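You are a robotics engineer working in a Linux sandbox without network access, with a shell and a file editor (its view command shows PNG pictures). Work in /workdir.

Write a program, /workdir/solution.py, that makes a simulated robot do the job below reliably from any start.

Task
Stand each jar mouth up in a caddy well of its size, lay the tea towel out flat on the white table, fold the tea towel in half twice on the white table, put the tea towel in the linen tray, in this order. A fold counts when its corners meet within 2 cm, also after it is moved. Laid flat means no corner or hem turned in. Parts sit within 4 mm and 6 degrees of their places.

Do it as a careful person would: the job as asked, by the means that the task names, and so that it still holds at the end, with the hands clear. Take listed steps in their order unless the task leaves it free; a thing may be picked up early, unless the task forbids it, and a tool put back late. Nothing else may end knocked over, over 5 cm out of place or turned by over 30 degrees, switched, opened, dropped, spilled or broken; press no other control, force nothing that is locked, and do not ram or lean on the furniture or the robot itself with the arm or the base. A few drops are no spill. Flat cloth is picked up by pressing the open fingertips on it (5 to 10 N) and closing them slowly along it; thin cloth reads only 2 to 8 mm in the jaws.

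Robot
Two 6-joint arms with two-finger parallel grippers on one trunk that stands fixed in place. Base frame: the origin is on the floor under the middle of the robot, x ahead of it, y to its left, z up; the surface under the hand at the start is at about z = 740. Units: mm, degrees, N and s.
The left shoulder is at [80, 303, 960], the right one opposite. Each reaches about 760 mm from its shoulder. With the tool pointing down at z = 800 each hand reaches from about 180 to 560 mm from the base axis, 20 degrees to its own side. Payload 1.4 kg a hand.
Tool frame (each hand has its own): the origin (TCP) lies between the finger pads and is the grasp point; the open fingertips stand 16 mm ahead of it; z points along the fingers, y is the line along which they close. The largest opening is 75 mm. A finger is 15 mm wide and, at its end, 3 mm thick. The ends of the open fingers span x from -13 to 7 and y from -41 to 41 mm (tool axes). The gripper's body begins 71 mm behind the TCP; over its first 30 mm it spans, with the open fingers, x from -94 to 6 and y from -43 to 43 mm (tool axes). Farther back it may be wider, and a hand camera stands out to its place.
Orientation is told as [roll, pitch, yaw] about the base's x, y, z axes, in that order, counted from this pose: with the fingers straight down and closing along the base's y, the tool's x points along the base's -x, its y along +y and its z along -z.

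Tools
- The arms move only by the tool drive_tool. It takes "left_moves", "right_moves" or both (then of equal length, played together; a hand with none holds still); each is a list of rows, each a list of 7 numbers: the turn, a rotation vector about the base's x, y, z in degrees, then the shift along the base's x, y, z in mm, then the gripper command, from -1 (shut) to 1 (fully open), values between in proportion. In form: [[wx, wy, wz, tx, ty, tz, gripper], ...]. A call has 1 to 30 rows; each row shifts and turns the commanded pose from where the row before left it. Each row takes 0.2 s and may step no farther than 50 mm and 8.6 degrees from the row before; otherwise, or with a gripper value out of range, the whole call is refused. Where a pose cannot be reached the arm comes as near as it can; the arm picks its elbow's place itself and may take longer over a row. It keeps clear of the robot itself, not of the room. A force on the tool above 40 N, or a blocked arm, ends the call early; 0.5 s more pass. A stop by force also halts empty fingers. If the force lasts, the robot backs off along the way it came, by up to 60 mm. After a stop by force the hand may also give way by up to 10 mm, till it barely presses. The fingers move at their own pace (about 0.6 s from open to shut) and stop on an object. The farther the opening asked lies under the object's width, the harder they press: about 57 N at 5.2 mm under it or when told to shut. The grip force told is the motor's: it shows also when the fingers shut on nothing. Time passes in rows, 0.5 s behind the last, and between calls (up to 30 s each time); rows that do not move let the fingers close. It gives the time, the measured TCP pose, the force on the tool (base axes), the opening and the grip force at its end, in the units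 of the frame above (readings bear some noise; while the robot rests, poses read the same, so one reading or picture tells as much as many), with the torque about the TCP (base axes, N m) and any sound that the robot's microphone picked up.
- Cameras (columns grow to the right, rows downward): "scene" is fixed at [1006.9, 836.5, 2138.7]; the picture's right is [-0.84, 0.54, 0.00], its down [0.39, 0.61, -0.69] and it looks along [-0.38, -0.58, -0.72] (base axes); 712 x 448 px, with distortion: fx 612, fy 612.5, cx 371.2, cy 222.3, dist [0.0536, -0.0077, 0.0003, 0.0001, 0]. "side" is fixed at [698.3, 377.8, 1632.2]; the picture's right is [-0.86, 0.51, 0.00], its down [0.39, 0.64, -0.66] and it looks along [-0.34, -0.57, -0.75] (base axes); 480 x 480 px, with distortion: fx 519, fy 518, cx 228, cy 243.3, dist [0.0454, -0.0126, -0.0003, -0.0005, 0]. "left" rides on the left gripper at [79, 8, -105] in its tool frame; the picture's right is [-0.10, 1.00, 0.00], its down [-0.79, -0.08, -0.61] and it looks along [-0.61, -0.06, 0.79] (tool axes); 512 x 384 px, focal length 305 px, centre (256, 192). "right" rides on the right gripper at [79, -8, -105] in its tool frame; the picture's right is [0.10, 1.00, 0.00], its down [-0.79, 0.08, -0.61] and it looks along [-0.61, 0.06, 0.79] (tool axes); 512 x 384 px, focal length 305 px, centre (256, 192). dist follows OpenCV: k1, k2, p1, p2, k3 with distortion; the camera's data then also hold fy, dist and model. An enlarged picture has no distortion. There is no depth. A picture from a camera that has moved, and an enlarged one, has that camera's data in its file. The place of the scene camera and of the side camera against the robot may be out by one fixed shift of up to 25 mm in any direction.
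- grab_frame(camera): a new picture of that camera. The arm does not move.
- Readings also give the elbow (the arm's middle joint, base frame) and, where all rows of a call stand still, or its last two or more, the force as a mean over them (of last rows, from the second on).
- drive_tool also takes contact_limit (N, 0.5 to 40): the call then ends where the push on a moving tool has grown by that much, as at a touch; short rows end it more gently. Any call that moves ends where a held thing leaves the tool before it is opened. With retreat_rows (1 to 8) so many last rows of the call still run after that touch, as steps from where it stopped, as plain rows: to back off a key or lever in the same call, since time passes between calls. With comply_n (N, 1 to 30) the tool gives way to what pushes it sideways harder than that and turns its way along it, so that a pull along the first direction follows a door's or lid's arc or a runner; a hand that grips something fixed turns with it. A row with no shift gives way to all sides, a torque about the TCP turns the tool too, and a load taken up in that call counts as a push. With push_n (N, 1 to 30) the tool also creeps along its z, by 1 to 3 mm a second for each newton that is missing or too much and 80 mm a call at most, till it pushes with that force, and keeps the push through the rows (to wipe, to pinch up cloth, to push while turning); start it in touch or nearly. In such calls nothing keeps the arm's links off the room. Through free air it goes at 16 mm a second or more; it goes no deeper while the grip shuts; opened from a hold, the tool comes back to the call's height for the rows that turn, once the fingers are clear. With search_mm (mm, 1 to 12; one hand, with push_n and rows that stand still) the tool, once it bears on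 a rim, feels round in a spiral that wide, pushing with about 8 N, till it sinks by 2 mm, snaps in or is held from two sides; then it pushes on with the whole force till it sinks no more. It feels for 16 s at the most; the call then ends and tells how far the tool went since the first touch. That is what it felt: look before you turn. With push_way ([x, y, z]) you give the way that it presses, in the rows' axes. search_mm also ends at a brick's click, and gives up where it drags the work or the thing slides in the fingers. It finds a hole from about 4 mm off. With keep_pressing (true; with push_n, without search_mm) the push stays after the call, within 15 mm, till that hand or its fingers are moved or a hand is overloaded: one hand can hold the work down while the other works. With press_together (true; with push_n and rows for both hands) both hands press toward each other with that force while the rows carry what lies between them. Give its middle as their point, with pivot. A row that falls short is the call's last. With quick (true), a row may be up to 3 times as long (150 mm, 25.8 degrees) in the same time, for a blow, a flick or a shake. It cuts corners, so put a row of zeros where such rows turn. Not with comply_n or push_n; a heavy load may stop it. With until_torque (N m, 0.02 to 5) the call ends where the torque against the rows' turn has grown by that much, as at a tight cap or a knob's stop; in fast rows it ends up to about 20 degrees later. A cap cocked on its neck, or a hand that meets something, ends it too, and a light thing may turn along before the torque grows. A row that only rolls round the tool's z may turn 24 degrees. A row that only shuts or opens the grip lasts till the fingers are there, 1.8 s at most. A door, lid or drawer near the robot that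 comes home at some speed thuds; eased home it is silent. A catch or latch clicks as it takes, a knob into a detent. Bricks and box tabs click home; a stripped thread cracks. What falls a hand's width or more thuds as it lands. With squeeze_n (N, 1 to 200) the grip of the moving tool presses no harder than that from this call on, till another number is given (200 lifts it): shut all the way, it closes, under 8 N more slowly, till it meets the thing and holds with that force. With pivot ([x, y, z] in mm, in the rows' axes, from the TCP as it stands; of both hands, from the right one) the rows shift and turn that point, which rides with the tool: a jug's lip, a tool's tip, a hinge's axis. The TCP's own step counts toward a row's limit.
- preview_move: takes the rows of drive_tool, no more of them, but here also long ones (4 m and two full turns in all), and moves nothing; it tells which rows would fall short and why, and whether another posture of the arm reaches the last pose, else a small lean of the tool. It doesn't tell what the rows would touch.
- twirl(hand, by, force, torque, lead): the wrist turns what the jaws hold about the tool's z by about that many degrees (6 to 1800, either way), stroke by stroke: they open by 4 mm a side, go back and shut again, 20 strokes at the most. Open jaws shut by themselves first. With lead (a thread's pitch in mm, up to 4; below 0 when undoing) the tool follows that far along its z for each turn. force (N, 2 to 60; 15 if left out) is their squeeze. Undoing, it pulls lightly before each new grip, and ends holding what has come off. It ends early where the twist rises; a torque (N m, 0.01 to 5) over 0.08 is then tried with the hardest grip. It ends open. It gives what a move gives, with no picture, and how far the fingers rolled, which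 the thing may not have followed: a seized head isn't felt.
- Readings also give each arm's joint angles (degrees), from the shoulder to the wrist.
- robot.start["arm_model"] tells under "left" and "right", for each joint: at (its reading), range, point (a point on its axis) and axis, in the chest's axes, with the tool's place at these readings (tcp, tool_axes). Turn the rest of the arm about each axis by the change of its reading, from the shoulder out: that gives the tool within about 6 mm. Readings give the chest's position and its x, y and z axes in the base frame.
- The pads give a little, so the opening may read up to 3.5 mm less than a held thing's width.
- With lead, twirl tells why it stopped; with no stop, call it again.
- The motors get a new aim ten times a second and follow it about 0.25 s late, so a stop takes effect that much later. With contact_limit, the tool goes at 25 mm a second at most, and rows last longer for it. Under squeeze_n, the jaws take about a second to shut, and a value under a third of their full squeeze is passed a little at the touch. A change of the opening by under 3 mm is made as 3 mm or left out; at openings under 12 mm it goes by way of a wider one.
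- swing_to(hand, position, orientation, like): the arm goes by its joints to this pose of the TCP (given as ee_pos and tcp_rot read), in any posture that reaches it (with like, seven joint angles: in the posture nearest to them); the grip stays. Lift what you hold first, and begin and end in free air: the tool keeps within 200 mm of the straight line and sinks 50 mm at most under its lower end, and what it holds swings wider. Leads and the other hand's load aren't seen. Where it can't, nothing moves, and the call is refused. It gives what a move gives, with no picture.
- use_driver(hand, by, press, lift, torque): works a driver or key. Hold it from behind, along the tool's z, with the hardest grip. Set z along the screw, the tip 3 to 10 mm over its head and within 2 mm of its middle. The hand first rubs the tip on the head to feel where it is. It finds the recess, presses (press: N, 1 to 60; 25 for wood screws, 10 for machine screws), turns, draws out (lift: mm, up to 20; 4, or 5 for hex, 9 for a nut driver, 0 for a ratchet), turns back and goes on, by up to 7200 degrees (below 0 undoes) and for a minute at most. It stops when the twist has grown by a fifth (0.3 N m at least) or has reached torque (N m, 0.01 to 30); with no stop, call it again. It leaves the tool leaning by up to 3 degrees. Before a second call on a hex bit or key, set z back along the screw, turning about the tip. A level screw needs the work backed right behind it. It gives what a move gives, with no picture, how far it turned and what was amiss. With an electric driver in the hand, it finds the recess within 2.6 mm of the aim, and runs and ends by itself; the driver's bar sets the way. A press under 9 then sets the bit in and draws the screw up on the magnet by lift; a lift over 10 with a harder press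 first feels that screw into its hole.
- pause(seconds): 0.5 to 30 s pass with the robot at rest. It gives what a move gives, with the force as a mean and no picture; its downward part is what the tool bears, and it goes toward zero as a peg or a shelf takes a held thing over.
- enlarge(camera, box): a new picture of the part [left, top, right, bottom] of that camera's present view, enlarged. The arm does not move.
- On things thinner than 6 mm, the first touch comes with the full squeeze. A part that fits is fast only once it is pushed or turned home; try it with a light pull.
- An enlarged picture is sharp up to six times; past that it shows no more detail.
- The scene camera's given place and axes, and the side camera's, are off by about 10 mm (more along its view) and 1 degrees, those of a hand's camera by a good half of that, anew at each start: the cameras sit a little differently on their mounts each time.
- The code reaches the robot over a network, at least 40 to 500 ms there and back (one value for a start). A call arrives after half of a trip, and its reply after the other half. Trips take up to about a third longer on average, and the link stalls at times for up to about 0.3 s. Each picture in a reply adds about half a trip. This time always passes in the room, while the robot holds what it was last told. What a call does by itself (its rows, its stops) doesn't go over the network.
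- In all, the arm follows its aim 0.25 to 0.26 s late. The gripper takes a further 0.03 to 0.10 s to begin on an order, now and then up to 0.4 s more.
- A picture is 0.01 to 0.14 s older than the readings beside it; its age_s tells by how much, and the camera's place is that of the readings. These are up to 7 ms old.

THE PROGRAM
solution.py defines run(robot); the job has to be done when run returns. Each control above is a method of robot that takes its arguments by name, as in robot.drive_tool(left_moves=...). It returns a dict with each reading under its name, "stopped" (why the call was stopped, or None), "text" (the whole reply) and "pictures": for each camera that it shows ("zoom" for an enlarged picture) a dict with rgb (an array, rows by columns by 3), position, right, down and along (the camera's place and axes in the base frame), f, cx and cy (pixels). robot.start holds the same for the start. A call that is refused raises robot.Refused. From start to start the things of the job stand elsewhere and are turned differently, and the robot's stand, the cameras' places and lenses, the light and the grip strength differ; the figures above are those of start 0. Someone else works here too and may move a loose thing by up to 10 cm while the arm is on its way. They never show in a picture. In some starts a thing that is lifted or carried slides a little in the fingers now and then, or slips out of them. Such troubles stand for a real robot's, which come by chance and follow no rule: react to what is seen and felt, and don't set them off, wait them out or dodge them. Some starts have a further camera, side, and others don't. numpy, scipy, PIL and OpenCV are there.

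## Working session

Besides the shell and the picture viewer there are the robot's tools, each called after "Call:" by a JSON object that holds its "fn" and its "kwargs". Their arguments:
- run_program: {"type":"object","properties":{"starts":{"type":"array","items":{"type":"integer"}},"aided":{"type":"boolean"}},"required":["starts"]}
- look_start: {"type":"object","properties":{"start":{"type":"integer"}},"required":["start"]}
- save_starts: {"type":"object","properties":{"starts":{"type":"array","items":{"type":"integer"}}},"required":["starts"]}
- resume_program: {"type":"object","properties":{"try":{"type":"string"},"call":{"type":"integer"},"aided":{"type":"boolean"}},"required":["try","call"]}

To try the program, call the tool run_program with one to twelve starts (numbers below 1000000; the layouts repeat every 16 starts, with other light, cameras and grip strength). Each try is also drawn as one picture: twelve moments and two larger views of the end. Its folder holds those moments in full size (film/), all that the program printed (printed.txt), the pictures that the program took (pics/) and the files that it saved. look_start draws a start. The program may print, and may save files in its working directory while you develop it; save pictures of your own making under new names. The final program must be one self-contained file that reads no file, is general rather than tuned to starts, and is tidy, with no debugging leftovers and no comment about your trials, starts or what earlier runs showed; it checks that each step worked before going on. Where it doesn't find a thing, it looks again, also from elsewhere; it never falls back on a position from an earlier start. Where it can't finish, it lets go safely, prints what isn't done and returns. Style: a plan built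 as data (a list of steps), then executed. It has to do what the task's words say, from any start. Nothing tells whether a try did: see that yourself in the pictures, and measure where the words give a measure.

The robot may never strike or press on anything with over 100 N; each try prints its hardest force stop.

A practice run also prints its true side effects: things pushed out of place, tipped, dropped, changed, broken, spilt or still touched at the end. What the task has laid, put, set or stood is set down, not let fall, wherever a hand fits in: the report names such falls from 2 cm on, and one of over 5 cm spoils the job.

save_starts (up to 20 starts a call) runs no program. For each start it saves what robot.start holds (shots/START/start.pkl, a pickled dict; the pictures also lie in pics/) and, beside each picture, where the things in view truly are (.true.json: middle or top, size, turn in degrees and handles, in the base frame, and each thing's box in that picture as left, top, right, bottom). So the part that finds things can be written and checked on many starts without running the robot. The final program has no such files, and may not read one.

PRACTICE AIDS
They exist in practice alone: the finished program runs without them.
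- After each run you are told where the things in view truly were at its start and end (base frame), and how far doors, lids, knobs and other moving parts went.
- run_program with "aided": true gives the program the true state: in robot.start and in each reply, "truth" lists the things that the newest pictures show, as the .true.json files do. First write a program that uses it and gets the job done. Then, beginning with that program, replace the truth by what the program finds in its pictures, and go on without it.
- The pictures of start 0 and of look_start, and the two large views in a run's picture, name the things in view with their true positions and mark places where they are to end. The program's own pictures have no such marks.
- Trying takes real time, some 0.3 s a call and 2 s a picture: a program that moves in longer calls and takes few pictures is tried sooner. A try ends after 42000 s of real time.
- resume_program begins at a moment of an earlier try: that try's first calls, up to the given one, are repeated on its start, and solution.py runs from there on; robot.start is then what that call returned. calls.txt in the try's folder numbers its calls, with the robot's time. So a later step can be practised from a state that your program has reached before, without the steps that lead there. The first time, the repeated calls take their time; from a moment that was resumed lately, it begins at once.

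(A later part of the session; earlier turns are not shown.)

View /workdir/view/a.png

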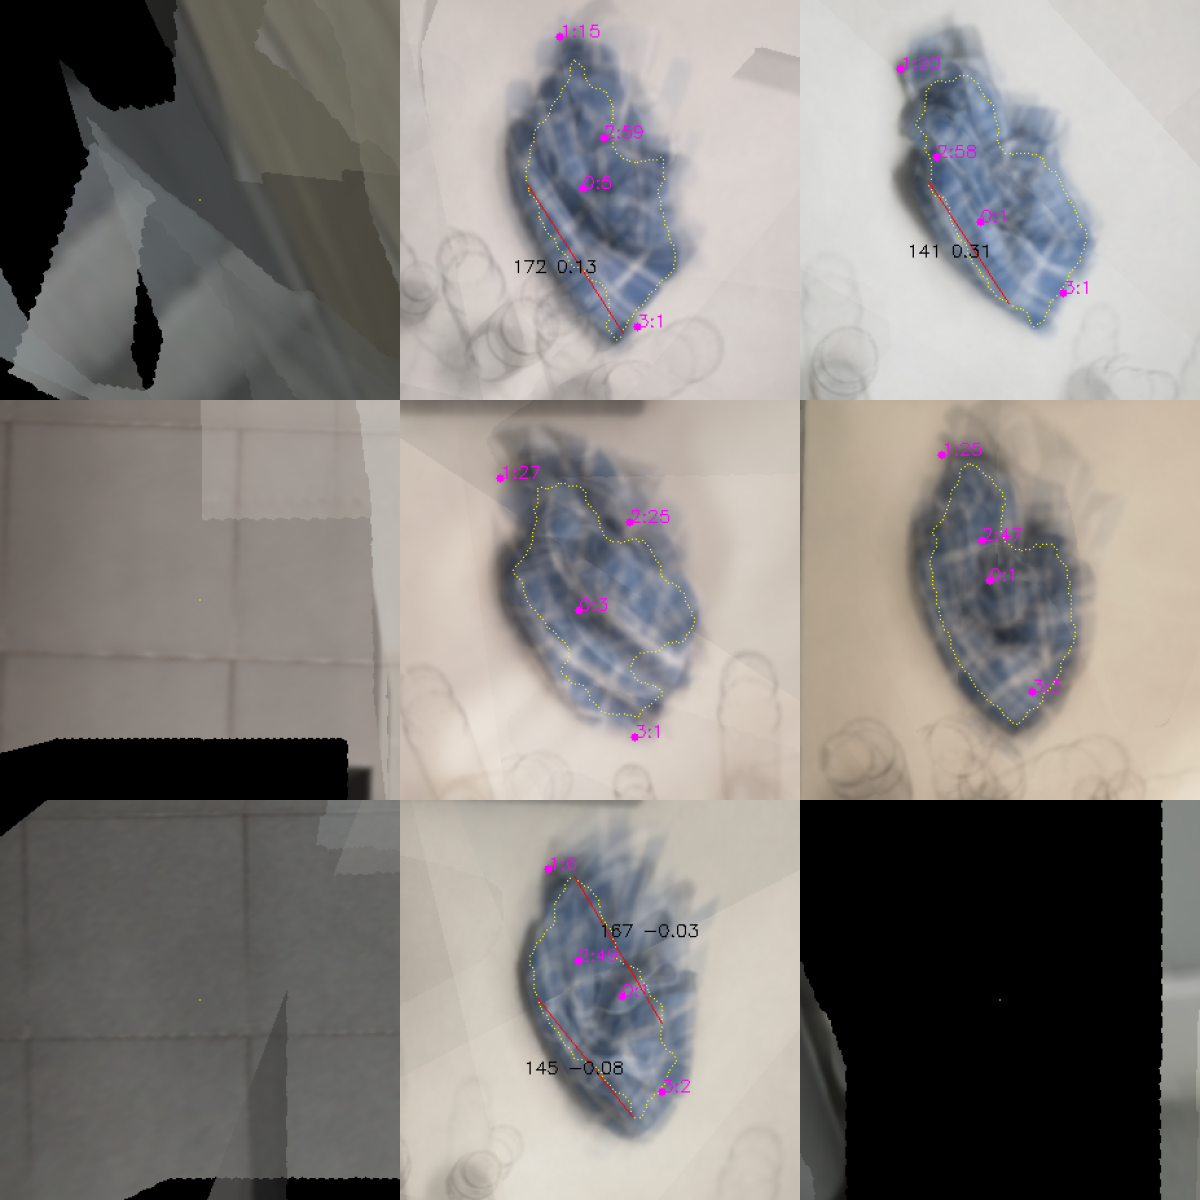

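```bash
cd /workdir; cat > dev/t24.py <<'E'
from lg import *
from sol import *
from mont import mont
import truth
ims=[]
for s in (0,3,9,11):
    run=f'009_start{s}'; st,known=pickle.load(open(f'runs/{run}/survey.pk','rb')); V=logviews(run,st)
    ks=[k for k in V if k<60 and V[k].focal==V[k].camera.focal]
    f=[k for k in ks if not V[k].camera.arm]; h=[k for k in ks if k>max(f)][:4]
    g=Grid(known['tea towel']['centre'],200,2); row=[]
    for k in f+h:
        v=V[k]; im=g.map(v,v.rgb,742)[...,::-1].copy(); b=g.map(v,np.float32(blueness(v,st.room.table)),742); sh=g.shown(v,742)
        im[~sh]//=2; e=cv2.morphologyEx(np.uint8(b>.2),cv2.MORPH_GRADIENT,np.ones((2,2),np.uint8)); im[e>0]=(0,255,255); cv2.putText(im,v.camera.name+' %.2f %.2f'%tuple(np.percentile(b[sh],[30,95]) if sh.any() else (0,0)),(2,12),0,.45,(0,0,255),1); ims.append(im)
mont(ims,6,'view/a.png',200)
E
python3 dev/t24.py
```

```text
(no output)
```

View /workdir/view/a.png

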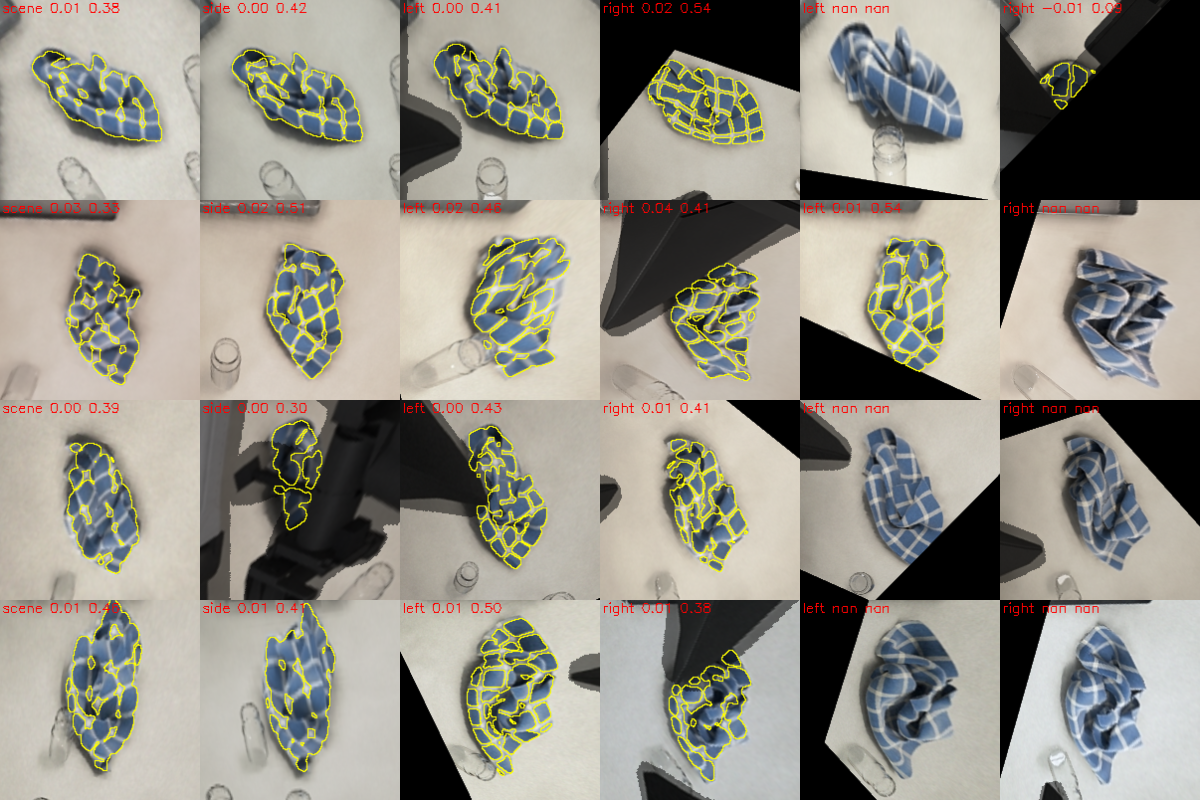

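```bash
cd /workdir; python3 - <<'E'
import sys; sys.path.insert(0,'dev')
from ed import *
between('70_towel_see.py','def blueness','def shaded_cells','''def blue_cells(grid, view, shown):
    """Those of the cells shown that are clearly bluer than the white table, with the stripes between them."""
    shade = np.log(grid.map(view, blur(view.rgb, 0.8), CLOTH_Z) + 12)
    tint = shade[..., 2] - shade[..., 0]
    tint -= np.clip(np.percentile(np.append(tint[shown], 0), 25), -0.25, 0.08)
    level = np.clip(0.45 * np.median(np.append(tint[shown & (tint > 0.2)], 1)), 0.14, 0.22)
    blue = cv2.morphologyEx(np.uint8(shown & (tint > level)), cv2.MORPH_OPEN, disc(1))
    return cv2.morphologyEx(blue, cv2.MORPH_CLOSE, disc(7))


''')
sub('70_towel_see.py',("""            blue = grid.map(view, np.float32(blueness(view, room.table)), CLOTH_Z) > 0.2
            blue = cv2.morphologyEx(np.uint8(blue & shown), cv2.MORPH_OPEN, disc(1))
            blue = cv2.morphologyEx(blue, cv2.MORPH_CLOSE, disc(7))
""","""            blue = blue_cells(grid, view, shown & on_table)
"""),("        grid = self.grid\n","        grid, on_table = self.grid, room.table.outside(self.grid.points) < 10\n"),
("mask = cloth & (1 - bare) & (room.table.outside(grid.points) < 40)","mask = cloth & (1 - bare)"))
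sub('/workdir/dev/fake.py',("        poly(s.cad.corners","""        TW=sol.Landmark([*s.room.table.middle[:2],.1],np.array([170.,170]),741,[]); poly(TW.corners,(80,105,140))
        for u in np.arange(-150,170,48):
            line(TW.to_room(np.array([[u,-170,741],[u,170,741.]])),(200,200,200),6); line(TW.to_room(np.array([[-170,u,741],[170,u,741.]])),(200,200,200),6)
        poly(s.cad.corners"""),("            for j in s.room.jars:\n                if abs","            s.r[h+'_width']=max(s.r[h+'_width'],2)\n            for j in s.room.jars:\n                if abs"))
E
cat > dev/x_towel.py <<'E'
def towel_part(robot,st):
    trace_towel(robot,st); held=np.zeros((0,3)); tw=see_towel(st)
    for k in range(5):
        if lies_flat(tw): say('FLAT'); break
        try:
            h=next_spread(st,tw,held); h.run(); held=np.array([at_height(p.track[-1],TABLE_Z) for p in h.pulls])
        except Trouble as e: say('TROUBLE',e); st.let_go(); held=np.zeros((0,3))
        tw=see_towel(st); save(st,tw.tag)
    else: return
    h=best_haul(st,folds(st,tw.corners(),range(4),2)) or best_haul(st,folds(st,tw.corners(),range(4),1)); h.run()
    tw=see_towel(st,tw.points[::60]); save(st,tw.tag); q=tw.corners(); s=norm(np.roll(q,-1,0)-q)
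    h=best_haul(st,folds(st,q,np.argsort(s)[:2],1)); h.run()
    tw=see_towel(st,tw.points[::60]); save(st,tw.tag)
def experiment(robot):
    st=Station(robot); trace('run',lambda r,m:jar_truth(robot,st,m),JarMove); trace('resync',lambda r,*a:'',Rig)
    survey(st); save(st,'survey'); stand_jars(st); save(st,'jars')
    towel_part(robot,st)
E
python3 build.py x_towel.py; timeout 550 python3 dev/fake.py 2; tail -n 30 /tmp/fake_start2/out.txt | cut -c1-250
```

```text
2417 lines
[48 69s r13 c15] SAVED survey after call 48
[72 101s r14 c16] run (array([ 117., -176.,  -34.]), 0, [388.0, 342.0], 92.0)
[96 130s r16 c18] run (array([   8., -174.,  -34.]), 0, [388.0, 342.0], 92.0)
[119 155s r17 c20] run (array([  -3., -182.,  -48.]), 0, [388.0, 342.0], 92.0)
[142 183s r18 c22] run (array([ -63., -177.,  -20.]), 0, [388.0, 342.0], 92.0)
[142 183s r18 c22] SAVED jars after call 142
[148 193s r20 c24] see_towel ('t148', 'area 0.95 seen 1.00', 'sides', array([332., 333., 330., 332.]), 'true', array([168.,  99., 188., 105.]), array([ 1., 20., 58.,  1.]), 'err', array([189., 116., 203.,  86.]), 0.24)
[148 193s r20 c24] FLAT
[157 216s r23 c28] pinch ('c1.6 gap96 r [ 656 -137]>[ 353 -170] l [628 107]>[326  76]', [(2, array([-29.,  -7., -41.])), (2, array([-28.,   8., -38.]))])
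[160 226s r23 c28] carry [(2, array([0., 0., 0.])), (2, array([-0., -0.,  0.]))]
[168 236s r25 c29] see_towel ('t168', 'area 0.95 seen 1.00', 'sides', array([329., 332., 333., 330.]), 'true', array([168.,  99., 188., 105.]), array([ 1., 20., 58.,  1.]), 'err', array([190., 115., 202.,  87.]), 0.24)
[168 236s r25 c29] SAVED t168 after call 168
[175 246s r27 c31] pinch ('c1.2 gap999 r [473 120]>[ 507 -180]', [(2, array([-17., -21., -38.]))])
[177 250s r27 c31] carry [(2, array([ 0., -0., -0.]))]
[185 259s r28 c33] see_towel ('t185', 'area 0.95 seen 1.00', 'sides', array([334., 331., 327., 335.]), 'true', array([168.,  99., 188., 105.]), array([ 1., 20., 58.,  1.]), 'err', array([190., 116., 203.,  86.]), 0.24)
[185 259s r28 c33] SAVED t185 after call 185
[185 259s r28 c33] END maxrss 334
```

Call:
{"fn": "run_program", "kwargs": {"starts": [0,1,2,5,6,7,8,9,11,12], "aided": true}}

```text
start 0: the program ran to its end; ended at 598 s after 272 calls; force stops 0; side effects: none; picture: runs/010_start0/film.png
truly, at the start (base frame, mm): jar caddy middle [533.0, -22.0, 757.0], turned -138.0 degrees; small washed jar middle [554.0, -207.0, 773.0], turned -109.0 degrees; small washed jar middle [418.0, -56.0, 773.0], turned -148.0 degrees; large washed jar middle [567.0, -358.0, 787.0], turned -147.0 degrees; large washed jar middle [333.0, -165.0, 787.0], turned -139.0 degrees; tea towel middle [337.0, -373.0, 763.0], its own corners [[355.0, -356.0, 741.0], [214.0, -416.0, 763.0], [297.0, -378.0, 802.0], [461.0, -342.0, 741.0]], 23% lying open; linen tray middle [26.0, -528.0, 752.0], turned -135.0 degrees
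truly, at the end (base frame, mm): jar caddy middle [534.0, -22.0, 757.0], turned -138.0 degrees; small washed jar middle [460.0, 59.0, 783.0], turned -79.0 degrees; small washed jar middle [501.0, 14.0, 783.0], turned -137.0 degrees; large washed jar middle [601.0, -97.0, 797.0], turned -119.0 degrees; large washed jar middle [550.0, -39.0, 797.0], turned -111.0 degrees; tea towel middle [419.0, -262.0, 750.0], its own corners [[372.0, -121.0, 761.0], [442.0, -433.0, 742.0], [331.0, -265.0, 741.0], [451.0, -115.0, 741.0]], 43% lying open; white table top [323.0, -373.0, 740.0], turned 45.0 degrees

start 1: the program ran to its end; ended at 519 s after 264 calls; force stops 0; side effects: none; picture: runs/010_start1/film.png
truly, at the start (base frame, mm): jar caddy middle [563.0, 397.0, 757.0], turned -108.0 degrees; small washed jar middle [315.0, 358.0, 773.0], turned 122.0 degrees; small washed jar middle [332.0, 94.0, 773.0], turned -70.0 degrees; large washed jar middle [498.0, 188.0, 787.0], turned 0.0 degrees; large washed jar middle [415.0, 139.0, 787.0], turned -31.0 degrees; tea towel middle [500.0, -30.0, 761.0], its own corners [[495.0, -18.0, 745.0], [471.0, -165.0, 755.0], [515.0, -67.0, 799.0], [549.0, 115.0, 741.0]], 24% lying open; white table top [542.0, -35.0, 740.0], turned 90.0 degrees; tray top [442.0, -355.0, 744.0], turned -90.0 degrees; linen tray middle [442.0, -355.0, 752.0], turned -90.0 degrees
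truly, at the end (base frame, mm): jar caddy middle [561.0, 395.0, 757.0], turned -110.0 degrees; small washed jar middle [516.0, 412.0, 783.0], turned 51.0 degrees; small washed jar middle [457.0, 431.0, 783.0], turned -6.0 degrees; large washed jar middle [583.0, 387.0, 797.0], turned 8.0 degrees; large washed jar middle [657.0, 362.0, 797.0], turned -8.0 degrees; tea towel middle [558.0, -145.0, 754.0], its own corners [[492.0, -156.0, 744.0], [649.0, -283.0, 747.0], [498.0, -127.0, 747.0], [473.0, 40.0, 746.0]], 32% lying open; white table top [542.0, -35.0, 740.0], turned 90.0 degrees; tray top [442.0, -355.0, 744.0], turned -90.0 degrees

start 2: the program ran to its end; ended at 621 s after 263 calls; force stops 0; side effects: none; picture: runs/010_start2/film.png
truly, at the start (base frame, mm): jar caddy middle [388.0, 342.0, 757.0], turned 92.0 degrees; small washed jar middle [615.0, 170.0, 773.0], turned -111.0 degrees; small washed jar middle [284.0, 156.0, 773.0], turned 18.0 degrees; large washed jar middle [714.0, 223.0, 787.0], turned -6.0 degrees; large washed jar middle [373.0, 167.0, 787.0], turned 144.0 degrees; tea towel middle [504.0, -32.0, 761.0], its own corners [[509.0, 8.0, 741.0], [428.0, -138.0, 760.0], [465.0, -54.0, 798.0], [590.0, 75.0, 741.0]], 24% lying open; white table top [492.0, -35.0, 740.0], turned 90.0 degrees; tray top [392.0, -355.0, 744.0], turned -90.0 degrees; linen tray middle [392.0, -355.0, 752.0], turned -90.0 degrees
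truly, at the end (base frame, mm): jar caddy middle [389.0, 339.0, 757.0], turned 91.0 degrees; small washed jar middle [499.0, 342.0, 783.0], turned -92.0 degrees; small washed jar middle [437.0, 340.0, 783.0], turned 90.0 degrees; large washed jar middle [367.0, 338.0, 797.0], turned 40.0 degrees; large washed jar middle [287.0, 338.0, 797.0], turned 165.0 degrees; tea towel middle [550.0, 16.0, 748.0], its own corners [[515.0, 9.0, 770.0], [610.0, -80.0, 779.0], [482.0, -62.0, 741.0], [388.0, 134.0, 741.0]], 44% lying open; white table top [492.0, -35.0, 740.0], turned 90.0 degrees; tray top [392.0, -355.0, 744.0], turned -90.0 degrees

start 5: the program ran to its end; ended at 53 s after 22 calls; force stops 0; side effects: none; picture: runs/010_start5/film.png
truly, at the start (base frame, mm): jar caddy middle [436.0, 262.0, 757.0], turned -91.0 degrees; small washed jar middle [424.0, 127.0, 773.0], turned -80.0 degrees; small washed jar middle [323.0, 125.0, 773.0], turned -49.0 degrees; large washed jar middle [650.0, 43.0, 787.0], turned -61.0 degrees; large washed jar middle [344.0, 44.0, 787.0], turned -17.0 degrees; tea towel middle [447.0, -171.0, 760.0], its own corners [[466.0, -151.0, 741.0], [368.0, -294.0, 755.0], [400.0, -192.0, 792.0], [543.0, -88.0, 741.0]], 24% lying open; white table top [492.0, -135.0, 740.0], turned 90.0 degrees; tray top [392.0, -455.0, 744.0], turned -90.0 degrees; linen tray middle [392.0, -455.0, 752.0], turned -90.0 degrees
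truly, at the end (base frame, mm): jar caddy middle [436.0, 262.0, 757.0], turned -91.0 degrees; small washed jar middle [424.0, 127.0, 773.0], turned -80.0 degrees; small washed jar middle [323.0, 125.0, 773.0], turned -49.0 degrees; large washed jar middle [650.0, 43.0, 787.0], turned -61.0 degrees; large washed jar middle [344.0, 44.0, 787.0], turned -17.0 degrees; tea towel middle [447.0, -171.0, 760.0], its own corners [[466.0, -151.0, 741.0], [368.0, -294.0, 755.0], [400.0, -192.0, 792.0], [543.0, -88.0, 741.0]], 24% lying open; white table top [492.0, -135.0, 740.0], turned 90.0 degrees; tray top [392.0, -455.0, 744.0], turned -90.0 degrees

start 6: the program ran to its end; ended at 55 s after 22 calls; force stops 0; side effects: none; picture: runs/010_start6/film.png
truly, at the start (base frame, mm): jar caddy middle [455.0, 346.0, 757.0], turned 117.0 degrees; small washed jar middle [626.0, 186.0, 773.0], turned -54.0 degrees; small washed jar middle [253.0, 321.0, 773.0], turned -150.0 degrees; large washed jar middle [604.0, 61.0, 787.0], turned -59.0 degrees; large washed jar middle [440.0, 172.0, 787.0], turned -38.0 degrees; tea towel middle [485.0, -101.0, 760.0], its own corners [[476.0, -88.0, 741.0], [487.0, -232.0, 765.0], [465.0, -139.0, 780.0], [490.0, 55.0, 741.0]], 24% lying open; white table top [492.0, -85.0, 740.0], turned 90.0 degrees; tray top [392.0, -405.0, 744.0], turned -90.0 degrees; linen tray middle [392.0, -405.0, 752.0], turned -90.0 degrees
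truly, at the end (base frame, mm): jar caddy middle [455.0, 346.0, 757.0], turned 117.0 degrees; small washed jar middle [626.0, 186.0, 773.0], turned -54.0 degrees; small washed jar middle [253.0, 321.0, 773.0], turned -150.0 degrees; large washed jar middle [604.0, 61.0, 787.0], turned -59.0 degrees; large washed jar middle [440.0, 172.0, 787.0], turned -38.0 degrees; tea towel middle [485.0, -101.0, 760.0], its own corners [[476.0, -88.0, 741.0], [487.0, -232.0, 765.0], [465.0, -139.0, 780.0], [490.0, 55.0, 741.0]], 24% lying open; white table top [492.0, -85.0, 740.0], turned 90.0 degrees; tray top [392.0, -405.0, 744.0], turned -90.0 degrees

start 7: the program ran to its end; ended at 422 s after 215 calls; force stops 0; side effects: none; picture: runs/010_start7/film.png
truly, at the start (base frame, mm): jar caddy middle [360.0, 380.0, 757.0], turned -68.0 degrees; small washed jar middle [442.0, 229.0, 773.0], turned 63.0 degrees; small washed jar middle [265.0, 150.0, 773.0], turned -115.0 degrees; large washed jar middle [555.0, 117.0, 787.0], turned -155.0 degrees; large washed jar middle [334.0, 50.0, 787.0], turned 82.0 degrees; tea towel middle [494.0, -107.0, 763.0], its own corners [[516.0, -93.0, 741.0], [402.0, -201.0, 763.0], [466.0, -108.0, 798.0], [593.0, -44.0, 741.0]], 23% lying open; white table top [492.0, -85.0, 740.0], turned 90.0 degrees; tray top [392.0, -405.0, 744.0], turned -90.0 degrees; linen tray middle [392.0, -405.0, 752.0], turned -90.0 degrees
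truly, at the end (base frame, mm): jar caddy middle [359.0, 379.0, 757.0], turned -70.0 degrees; small washed jar middle [255.0, 340.0, 783.0], turned 102.0 degrees; small washed jar middle [277.0, 225.0, 761.0], turned -13.0 degrees; large washed jar middle [555.0, 117.0, 787.0], turned -155.0 degrees; large washed jar middle [453.0, 415.0, 797.0], turned 147.0 degrees; tea towel middle [496.0, -106.0, 760.0], its own corners [[517.0, -93.0, 741.0], [404.0, -204.0, 764.0], [472.0, -107.0, 786.0], [594.0, -43.0, 741.0]], 25% lying open; white table top [492.0, -85.0, 740.0], turned 90.0 degrees; tray top [392.0, -405.0, 744.0], turned -90.0 degrees; linen tray middle [392.0, -405.0, 752.0], turned -90.0 degrees

start 8: the program ran to its end; ended at 599 s after 281 calls; force stops 0; side effects: none; picture: runs/010_start8/film.png
truly, at the start (base frame, mm): jar caddy middle [425.0, 351.0, 757.0], turned -107.0 degrees; small washed jar middle [497.0, 137.0, 773.0], turned -172.0 degrees; small washed jar middle [636.0, 160.0, 773.0], turned 138.0 degrees; large washed jar middle [287.0, 123.0, 787.0], turned -147.0 degrees; large washed jar middle [386.0, 136.0, 787.0], turned 37.0 degrees; tea towel middle [384.0, -96.0, 760.0], its own corners [[383.0, -91.0, 741.0], [334.0, -211.0, 765.0], [375.0, -130.0, 787.0], [427.0, 15.0, 743.0]], 25% lying open; white table top [492.0, -85.0, 740.0], turned 90.0 degrees; tray top [392.0, -405.0, 744.0], turned -90.0 degrees; linen tray middle [392.0, -405.0, 752.0], turned -90.0 degrees
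truly, at the end (base frame, mm): jar caddy middle [424.0, 353.0, 757.0], turned -106.0 degrees; small washed jar middle [377.0, 366.0, 783.0], turned -147.0 degrees; small washed jar middle [318.0, 382.0, 783.0], turned -141.0 degrees; large washed jar middle [446.0, 347.0, 797.0], turned -75.0 degrees; large washed jar middle [521.0, 326.0, 797.0], turned 68.0 degrees; tea towel middle [473.0, 5.0, 748.0], its own corners [[669.0, 134.0, 743.0], [294.0, 151.0, 761.0], [409.0, -17.0, 741.0], [640.0, -89.0, 769.0]], 72% lying open; white table top [492.0, -85.0, 740.0], turned 90.0 degrees; tray top [392.0, -405.0, 744.0], turned -90.0 degrees; linen tray middle [392.0, -405.0, 752.0], turned -90.0 degrees

start 9: the program ran to its end; ended at 568 s after 292 calls; force stops 0; side effects: none; picture: runs/010_start9/film.png
truly, at the start (base frame, mm): jar caddy middle [341.0, 380.0, 757.0], turned -100.0 degrees; small washed jar middle [348.0, 146.0, 773.0], turned -1.0 degrees; small washed jar middle [639.0, 257.0, 773.0], turned -112.0 degrees; large washed jar middle [497.0, 218.0, 787.0], turned 13.0 degrees; large washed jar middle [301.0, 229.0, 787.0], turned -15.0 degrees; tea towel middle [419.0, -26.0, 761.0], its own corners [[428.0, -3.0, 743.0], [353.0, -140.0, 756.0], [407.0, -29.0, 787.0], [479.0, 79.0, 741.0]], 23% lying open; white table top [442.0, -35.0, 740.0], turned 90.0 degrees; tray top [342.0, -355.0, 744.0], turned -90.0 degrees; linen tray middle [342.0, -355.0, 752.0], turned -90.0 degrees
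truly, at the end (base frame, mm): jar caddy middle [340.0, 381.0, 757.0], turned -101.0 degrees; small washed jar middle [233.0, 400.0, 783.0], turned 33.0 degrees; small washed jar middle [292.0, 389.0, 783.0], turned -24.0 degrees; large washed jar middle [362.0, 377.0, 797.0], turned 22.0 degrees; large washed jar middle [439.0, 362.0, 797.0], turned 50.0 degrees; tea towel middle [546.0, 6.0, 743.0], its own corners [[593.0, -156.0, 746.0], [586.0, 156.0, 744.0], [395.0, 196.0, 741.0], [442.0, -176.0, 741.0]], 77% lying open; white table top [442.0, -35.0, 740.0], turned 90.0 degrees; tray top [342.0, -355.0, 744.0], turned -90.0 degrees

start 11: the program ran to its end; ended at 557 s after 289 calls; force stops 0; side effects: none; picture: runs/010_start11/film.png
truly, at the start (base frame, mm): jar caddy middle [423.0, 720.0, 757.0], turned -101.0 degrees; small washed jar middle [590.0, 592.0, 773.0], turned 44.0 degrees; small washed jar middle [389.0, 367.0, 773.0], turned 124.0 degrees; large washed jar middle [483.0, 574.0, 787.0], turned -19.0 degrees; large washed jar middle [337.0, 562.0, 787.0], turned -5.0 degrees; tea towel middle [476.0, 243.0, 761.0], its own corners [[476.0, 262.0, 741.0], [484.0, 99.0, 770.0], [439.0, 230.0, 796.0], [493.0, 400.0, 742.0]], 25% lying open; white table top [542.0, 265.0, 740.0], turned 90.0 degrees; tray top [442.0, -55.0, 744.0], turned -90.0 degrees; linen tray middle [442.0, -55.0, 752.0], turned -90.0 degrees
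truly, at the end (base frame, mm): jar caddy middle [422.0, 713.0, 757.0], turned -102.0 degrees; small washed jar middle [314.0, 735.0, 783.0], turned 75.0 degrees; small washed jar middle [374.0, 722.0, 783.0], turned 118.0 degrees; large washed jar middle [521.0, 694.0, 797.0], turned -18.0 degrees; large washed jar middle [444.0, 708.0, 797.0], turned -33.0 degrees; tea towel middle [512.0, 308.0, 749.0], its own corners [[331.0, 213.0, 750.0], [529.0, 335.0, 759.0], [575.0, 487.0, 741.0], [427.0, 224.0, 741.0]], 39% lying open; white table top [542.0, 265.0, 740.0], turned 90.0 degrees; tray top [442.0, -55.0, 744.0], turned -90.0 degrees; linen tray middle [442.0, -55.0, 752.0], turned -90.0 degrees

start 12: the program ran to its end; ended at 625 s after 295 calls; force stops 0; side effects: none; picture: runs/010_start12/film.png
truly, at the start (base frame, mm): jar caddy middle [451.0, 399.0, 757.0], turned 128.0 degrees; small washed jar middle [354.0, 231.0, 773.0], turned -57.0 degrees; small washed jar middle [248.0, 309.0, 773.0], turned -132.0 degrees; large washed jar middle [596.0, 129.0, 787.0], turned 176.0 degrees; large washed jar middle [217.0, 225.0, 787.0], turned -168.0 degrees; tea towel middle [383.0, -74.0, 760.0], its own corners [[394.0, -41.0, 741.0], [314.0, -182.0, 764.0], [353.0, -101.0, 794.0], [453.0, 28.0, 741.0]], 23% lying open; white table top [442.0, -35.0, 740.0], turned 90.0 degrees; linen tray middle [342.0, -355.0, 752.0], turned -90.0 degrees
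truly, at the end (base frame, mm): jar caddy middle [445.0, 402.0, 757.0], turned 129.0 degrees; small washed jar middle [530.0, 471.0, 783.0], turned 28.0 degrees; small washed jar middle [482.0, 432.0, 783.0], turned -92.0 degrees; large washed jar middle [426.0, 388.0, 797.0], turned -152.0 degrees; large washed jar middle [367.0, 339.0, 797.0], turned -175.0 degrees; tea towel middle [527.0, 57.0, 748.0], its own corners [[454.0, 154.0, 741.0], [358.0, -38.0, 741.0], [640.0, -126.0, 741.0], [541.0, 161.0, 754.0]], 60% lying open; white table top [442.0, -35.0, 740.0], turned 90.0 degrees; tray top [342.0, -355.0, 744.0], turned -90.0 degrees; linen tray middle [342.0, -355.0, 752.0], turned -90.0 degrees
```

```bash
cd /workdir
dev/o.sh 010 "7" "SAVED" 200 | tail -n 12; dev/o.sh 010 "9 2 8" "SAVED\| run " 190
```

```text
Traceback (most recent call last):
 File "solution.py", line 2338, in run
 try: experiment(SPY)
 ~~~~~~~~~~^^^^^
 File "solution.py", line 2415, in experiment
 survey(st); save(st,'survey'); stand_jars(st); save(st,'jars')
 ~~~~~~~~~~^^^^
 File "solution.py", line 1875, in stand_jars
 raise Trouble(f"not all jars are in their wells: {troubles[-1] if troubles else 'they are out of reach'}")
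sol.Trouble: not all jars are in their wells: a small jar is not where it should be

[215 421s] END maxrss 191
== 9
[189 311s] see_towel ('t189', 'area 0.18 seen 1.00', 'sides', ([ 82., 191., 126., 288.]), 'true', ([157., 127., 138., 97.]), ([ 3., 16., 47., 1.]), 'err', ([ 93., 5., 106., 40.]), 0.23)
[198 335s] pinch ('c1.3 gap999 r [ 388 -120]>[ 529 -290]', [(7.7, ([3., 8., 3.]))])
[201 348s] carry [(2.1, ([-0., 1., 2.]))]
[209 361s] see_towel ('t209', 'area 0.37 seen 1.00', 'sides', ([311., 189., 314., 123.]), 'true', ([194., 183., 199., 125.]), ([4., 1., 7., 2.]), 'err', ([ 12., 106., 121., 8.]), 0.41)
[217 380s] pinch ('c1.3 gap999 r [386 -24]>[ 529 -290]', [(2.2, ([2., 3., 3.]))])
[220 393s] carry [(2.2, ([-0., 1., 1.]))]
[228 407s] see_towel ('t228', 'area 0.52 seen 1.00', 'sides', ([205., 242., 516., 224.]), 'true', ([192., 158., 298., 284.]), ([9., 1., 4., 4.]), 'err', ([79., 99., 54., 54.]), 0.54)
[238 434s] pinch ('c1.4 gap999 l [422 99]>[584 288]', [(6.4, ([ 1., -2., 1.]))])
[242 448s] carry [(2.0, ([ 1., -0., 0.]))]
[250 462s] see_towel ('t250', 'area 0.28 seen 1.00', 'sides', ([148., 354., 148., 354.]), 'true', ([356., 255., 138., 92.]), ([1., 1., 2., 1.]), 'err', ([ 15., 14., 140., 70.]), 0.34)
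[260 491s] pinch TROUBLE the fingers do not hold the towel
[260 491s] TROUBLE the fingers do not hold the towel
[270 513s] see_towel ('t270', 'area 0.30 seen 1.00', 'sides', ([108., 269., 149., 384.]), 'true', ([371., 269., 133., 108.]), ([1., 1., 1., 1.]), 'err', ([ 20., 19., 133., 26.]), 0.36)
[279 540s] pinch ('c2.6 gap91 l [569 264]>[616 134] r [377 87]>[ 616 -135]', [(2.1, ([ 5., 9., -2.])), (2.2, ([-3., 1., 2.]))])
[284 553s] carry [(2.1, ([ 1., -0., 2.])), (2.1, ([-1., -0., -0.]))]
[292 568s] see_towel ('t292', 'area 0.73 seen 1.00', 'sides', ([382., 227., 341., 245.]), 'true', ([312., 195., 375., 152.]), ([6., 4., 1., 1.]), 'err', ([53., 58., 8., 23.]), 0.77)
[292 568s] END maxrss 324
== 2
[171 364s] see_towel ('t171', 'area 0.19 seen 1.00', 'sides', ([ 75., 202., 138., 274.]), 'true', ([168., 99., 188., 105.]), ([ 1., 20., 58., 1.]), 'err', ([111., 29., 70., 67.]), 0.24)
[178 390s] pinch TROUBLE the fingers do not hold the towel
[178 390s] TROUBLE the fingers do not hold the towel
[187 406s] see_towel ('t187', 'area 0.20 seen 1.00', 'sides', ([ 79., 198., 155., 300.]), 'true', ([166., 80., 197., 105.]), ([ 1., 16., 45., 1.]), 'err', ([112., 5., 70., 66.]), 0.26)
[194 434s] pinch ('c1.3 gap999 r [ 478 -118]>[ 595 -260]', [(2.9, ([0., 7., 5.]))])
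[197 447s] carry [(1.2, ([-1., 1., 1.]))]
[205 463s] see_towel ('t205', 'area 0.32 seen 1.00', 'sides', ([342., 174., 342., 174.]), 'true', ([160., 152., 192., 209.]), ([ 1., 4., 15., 1.]), 'err', ([163., 78., 161., 21.]), 0.39)
[213 490s] pinch TROUBLE the fingers do not hold the towel
[213 490s] TROUBLE the fingers do not hold the towel
[223 510s] see_towel ('t223', 'area 0.34 seen 1.00', 'sides', ([333., 178., 333., 178.]), 'true', ([162., 165., 183., 215.]), ([1., 5., 8., 1.]), 'err', ([158., 80., 165., 32.]), 0.4)
[230 532s] pinch ('c1.3 gap999 l [502 13]>[571 256]', [(1.7, ([ 2., 0., -1.]))])
[233 546s] carry [(1.7, ([-1., 2., 0.]))]
[241 560s] see_towel ('t241', 'area 0.37 seen 1.00', 'sides', ([142., 440., 163., 264.]), 'true', ([293., 134., 212., 80.]), ([ 1., 30., 4., 18.]), 'err', ([76., 73., 88., 87.]), 0.42)
[250 587s] pinch ('c4.1 gap40 l [367 108]>[627 76] r [363 -18]>[627 -58]', [(2.6, ([-1., 5., -0.])), (1.9, ([ -3., -12., 4.]))])
[255 602s] carry [(2.4, ([1., 0., 2.])), (1.9, ([1., 1., 2.]))]
[263 619s] see_towel ('t263', 'area 0.40 seen 1.00', 'sides', ([246., 220., 162., 262.]), 'true', ([130., 135., 217., 181.]), ([30., 39., 1., 1.]), 'err', ([124., 58., 48., 33.]), 0.44)
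[263 619s] END maxrss 336
== 8
[183 333s] see_towel ('t183', 'area 0.20 seen 1.00', 'sides', ([122., 206., 154., 211.]), 'true', ([132., 93., 160., 115.]), ([ 1., 25., 47., 3.]), 'err', ([70., 40., 59., 71.]), 0.25)
[190 354s] pinch ('c1.2 gap999 r [ 371 -178]>[ 594 -306]', [(7.3, ([3., 5., 5.]))])
[195 370s] carry [(2.5, ([2., 1., 1.]))]
[203 383s] see_towel ('t203', 'area 0.33 seen 0.99', 'sides', ([236., 178., 237., 226.]), 'true', ([235., 232., 216., 116.]), ([ 1., 22., 1., 1.]), 'err', ([86., 86., 20., 35.]), 0.36)
[210 405s] pinch ('c1.3 gap999 r [ 387 -132]>[ 573 -246]', [(6.2, ([4., 5., 3.]))])
[213 418s] carry [(2.0, ([-0., 1., 1.]))]
[221 433s] see_towel ('t221', 'area 0.43 seen 1.00', 'sides', ([271., 286., 271., 286.]), 'true', ([141., 273., 198., 198.]), ([ 2., 10., 5., 5.]), 'err', ([136., 5., 23., 94.]), 0.47)
[228 454s] pinch ('c1.6 gap999 r [295 -72]>[ 573 -246]', [(2.2, ([-1., 1., 3.]))])
[231 467s] carry [(2.0, ([-2., 1., -1.]))]
[239 483s] see_towel ('t239', 'area 0.50 seen 1.00', 'sides', ([440., 192., 440., 192.]), 'true', ([183., 104., 338., 253.]), ([ 1., 33., 1., 1.]), 'err', ([208., 67., 142., 59.]), 0.55)
[246 509s] pinch ('c1.3 gap999 r [335 81]>[ 573 -246]', [(2.8, ([1., 7., 6.]))])
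[249 522s] carry [(2.5, ([-3., -0., 0.]))]
[257 537s] see_towel ('t257', 'area 0.36 seen 1.00', 'sides', ([372., 193., 372., 193.]), 'true', ([133., 131., 288., 262.]), ([ 4., 1., 2., 16.]), 'err', ([133., 76., 107., 32.]), 0.42)
[268 568s] pinch ('c2.9 gap47 l [ 401 -124]>[625 93] r [ 549 -216]>[625 -88]', [(2.2, ([-7., 1., 2.])), (4.5, ([ 20., -11., 2.]))])
[273 584s] carry [(1.7, ([-1., -0., 1.])), (1.7, ([-1., 1., 1.]))]
[281 599s] see_towel ('t281', 'area 0.66 seen 1.00', 'sides', ([291., 222., 371., 262.]), 'true', ([376., 205., 244., 226.]), ([ 3., 21., 1., 29.]), 'err', ([ 34., 24., 139., 39.]), 0.72)
[281 599s] END maxrss 345
```

```bash
cd /workdir; cat > dev/seq.py <<'E'
import sys,glob,os,cv2,numpy as np
sys.path.insert(0,'/workdir/dev'); from mont import mont
run=sys.argv[1]; cols=int(sys.argv[2]); ims=[]
for s in sys.argv[3:]:
    fs=sorted(glob.glob(f'/workdir/runs/{run}_start{s}/t???.png')); row=[]
    for f in fs:
        h=f[:-4]+'h.png'; im=cv2.imread(h if os.path.exists(h) else f); cv2.putText(im,f's{s} '+f[-8:-4],(4,20),0,.7,(0,0,200),2); row.append(im)
    ims+=row+[np.zeros((449,449,3),np.uint8)]*(-len(row)%cols)
mont(ims,cols,'/workdir/view/a.png',1560//cols)
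E
python3 dev/seq.py 010 6 9 2 8 12
```

```text
(no output)
```

View /workdir/view/a.png

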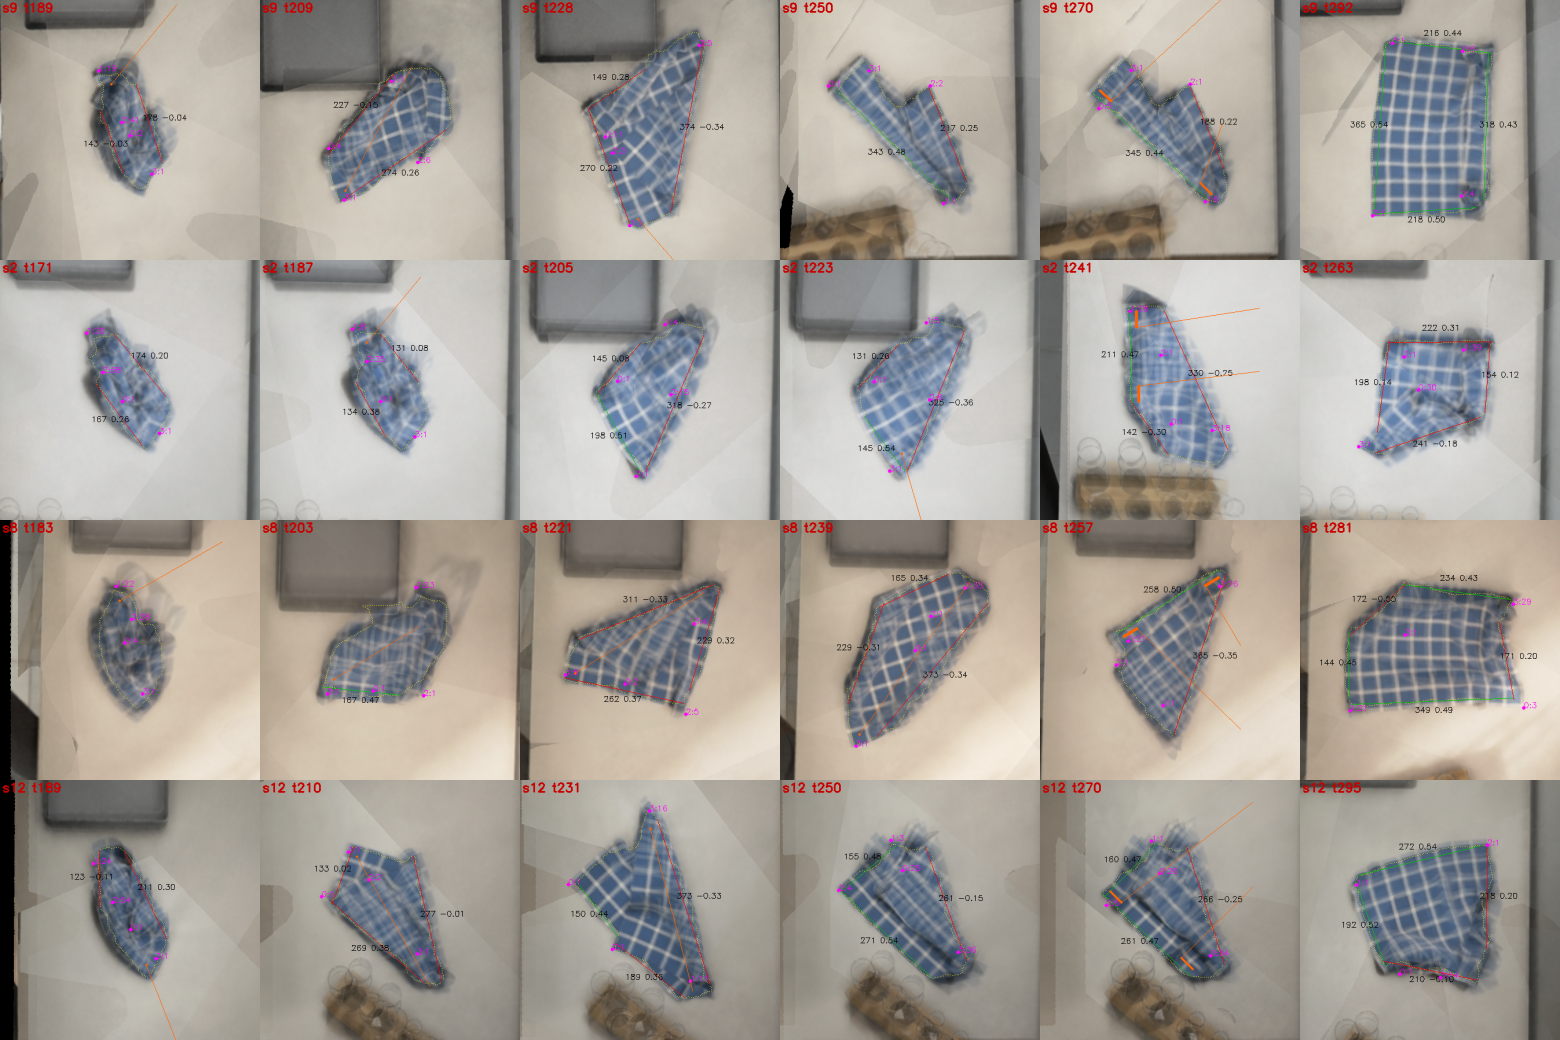

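```bash
cd /workdir; cat > dev/t25.py <<'E'
from lg import *
for s in (0,1,2,8,9,11,12):
    L=load(f'010_start{s}',False); C=np.array([t['own_corners'] for n,k,r in L for t in r.get('truth') or [] if 'towel' in t['name']],float)
    print(s,np.linalg.norm(C-np.roll(C,-1,1),axis=2).max(0).round(),np.linalg.norm(C-np.roll(C,-2,1),axis=2).max(0).round()[:2])
print([t for t in L[-1][2]['truth'] if 'towel' in t['name']])
E
python3 dev/t25.py; grep -h "pinch" runs/010_*/out.txt | grep -c TROUBLE;  grep -h "pinch" runs/010_*/out.txt | wc -l; grep "TROUBLE" runs/010_*/out.txt | grep -v "\] TROUBLE"| cut -c1-170; ls runs/010_start9/pics | tail -n 30 | grep png | tr '\n' ' '; cd runs/010_start9/pics; python3 ../../../dev/mont.py 3 384 278_left.png 279_right.png 283_left.png 284_right.png 288_left.png 290_right.png
```

```text
0 [348. 272. 325. 272.] [151. 421.]
1 [239. 217. 197. 197.] [ 82. 368.]
2 [296. 229. 281. 218.] [190. 348.]
8 [376. 274. 381. 272.] [402. 436.]
9 [372. 272. 375. 284.] [423. 416.]
11 [236. 189. 302. 264.] [367. 341.]
12 [339. 295. 313. 240.] [336. 393.]
[{'name': 'tea towel', 'centre': [527.0, 57.0, 748.0], 'corners': [[357.0, -56.0, 741.0], [640.0, -126.0, 741.0], [617.0, 186.0, 741.0], [408.0, 149.0, 755.0]], 'top_z': 776.0, 'own_corners': [[454.0, 154.0, 741.0], [358.0, -38.0, 741.0], [640.0, -126.0, 741.0], [541.0, 161.0, 754.0]], 'lies_open': 0.6}]
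7
35
runs/010_start1/out.txt:[181 327s r1055 c24] pinch TROUBLE the fingers do not hold the towel
runs/010_start1/out.txt:[219 416s r1701 c35] pinch TROUBLE the fingers do not hold the towel
runs/010_start1/out.txt:[235 449s r1817 c40] pinch TROUBLE the fingers do not hold the towel
runs/010_start11/out.txt:[88 153s r423 c16] run TROUBLE a small jar is not where it should be
runs/010_start11/out.txt:[281 546s r2193 c59] carry TROUBLE a move fell short: stopped in row 5 (left hand): the held thing left the tool; the commanded pose is now the m
runs/010_start12/out.txt:[83 165s r422 c16] run TROUBLE a small jar is not where it should be
runs/010_start12/out.txt:[260 550s r2023 c46] pinch TROUBLE the fingers do not hold the towel
runs/010_start2/out.txt:[178 390s r1158 c25] pinch TROUBLE the fingers do not hold the towel
runs/010_start2/out.txt:[213 490s r1750 c37] pinch TROUBLE the fingers do not hold the towel
runs/010_start7/out.txt:[88 163s r408 c16] run TROUBLE a move fell short: stopped in row 7 (left hand): the held thing left the tool; the commanded pose is now the measur
runs/010_start7/out.txt:[112 205s r478 c18] run TROUBLE a move fell short: stopped in row 6 (left hand): the held thing left the tool; the commanded pose is now the measu
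runs/010_start7/out.txt:[129 239s r540 c21] run TROUBLE a small jar is not where it should be
runs/010_start7/out.txt:[150 291s r688 c27] run TROUBLE a small jar is not where it should be
runs/010_start7/out.txt:[189 363s r906 c30] run TROUBLE a small jar is not where it should be
runs/010_start7/out.txt:[202 395s r992 c34] run TROUBLE a small jar is not where it should be
runs/010_start7/out.txt:[215 421s r1065 c36] run TROUBLE a small jar is not where it should be
runs/010_start8/out.txt:[53 114s r341 c15] run TROUBLE a small jar is not where it should be
runs/010_start9/out.txt:[260 491s r2030 c44] pinch TROUBLE the fingers do not hold the towel
286_right.png 287_zoom.png 288_side.png 306_left.png 308_right.png 309_zoom.png 310_side.png 319_left.png 320_right.png 324_left.png 325_right.png 330_left.png 332_right.png 333_zoom.png 334_side.png [ WARN:0@0.013] global loadsave.cpp:275 findDecoder imread_('278_left.png'): can't open/read file: check file path/integrity
[ WARN:0@0.013] global loadsave.cpp:275 findDecoder imread_('279_right.png'): can't open/read file: check file path/integrity
[ WARN:0@0.013] global loadsave.cpp:275 findDecoder imread_('283_left.png'): can't open/read file: check file path/integrity
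[ WARN:0@0.013] global loadsave.cpp:275 findDecoder imread_('284_right.png'): can't open/read file: check file path/integrity
[ WARN:0@0.013] global loadsave.cpp:275 findDecoder imread_('288_left.png'): can't open/read file: check file path/integrity
[ WARN:0@0.013] global loadsave.cpp:275 findDecoder imread_('290_right.png'): can't open/read file: check file path/integrity
Traceback (most recent call last):
  File "/workdir/runs/010_start9/pics/../../../dev/mont.py", line 9, in <module>
    mont(sys.argv[3:],int(sys.argv[1]),'/workdir/view/a.png',int(sys.argv[2]))
    ~~~~^^^^^^^^^^^^^^^^^^^^^^^^^^^^^^^^^^^^^^^^^^^^^^^^^^^^^^^^^^^^^^^^^^^^^^
  File "/workdir/runs/010_start9/pics/../../../dev/mont.py", line 4, in mont
    ims=[cv2.resize(i,(round(i.shape[1]*h/i.shape[0]),h),interpolation=cv2.INTER_AREA) for i in ims]
                             ^^^^^^^
AttributeError: 'NoneType' object has no attribute 'shape'
```

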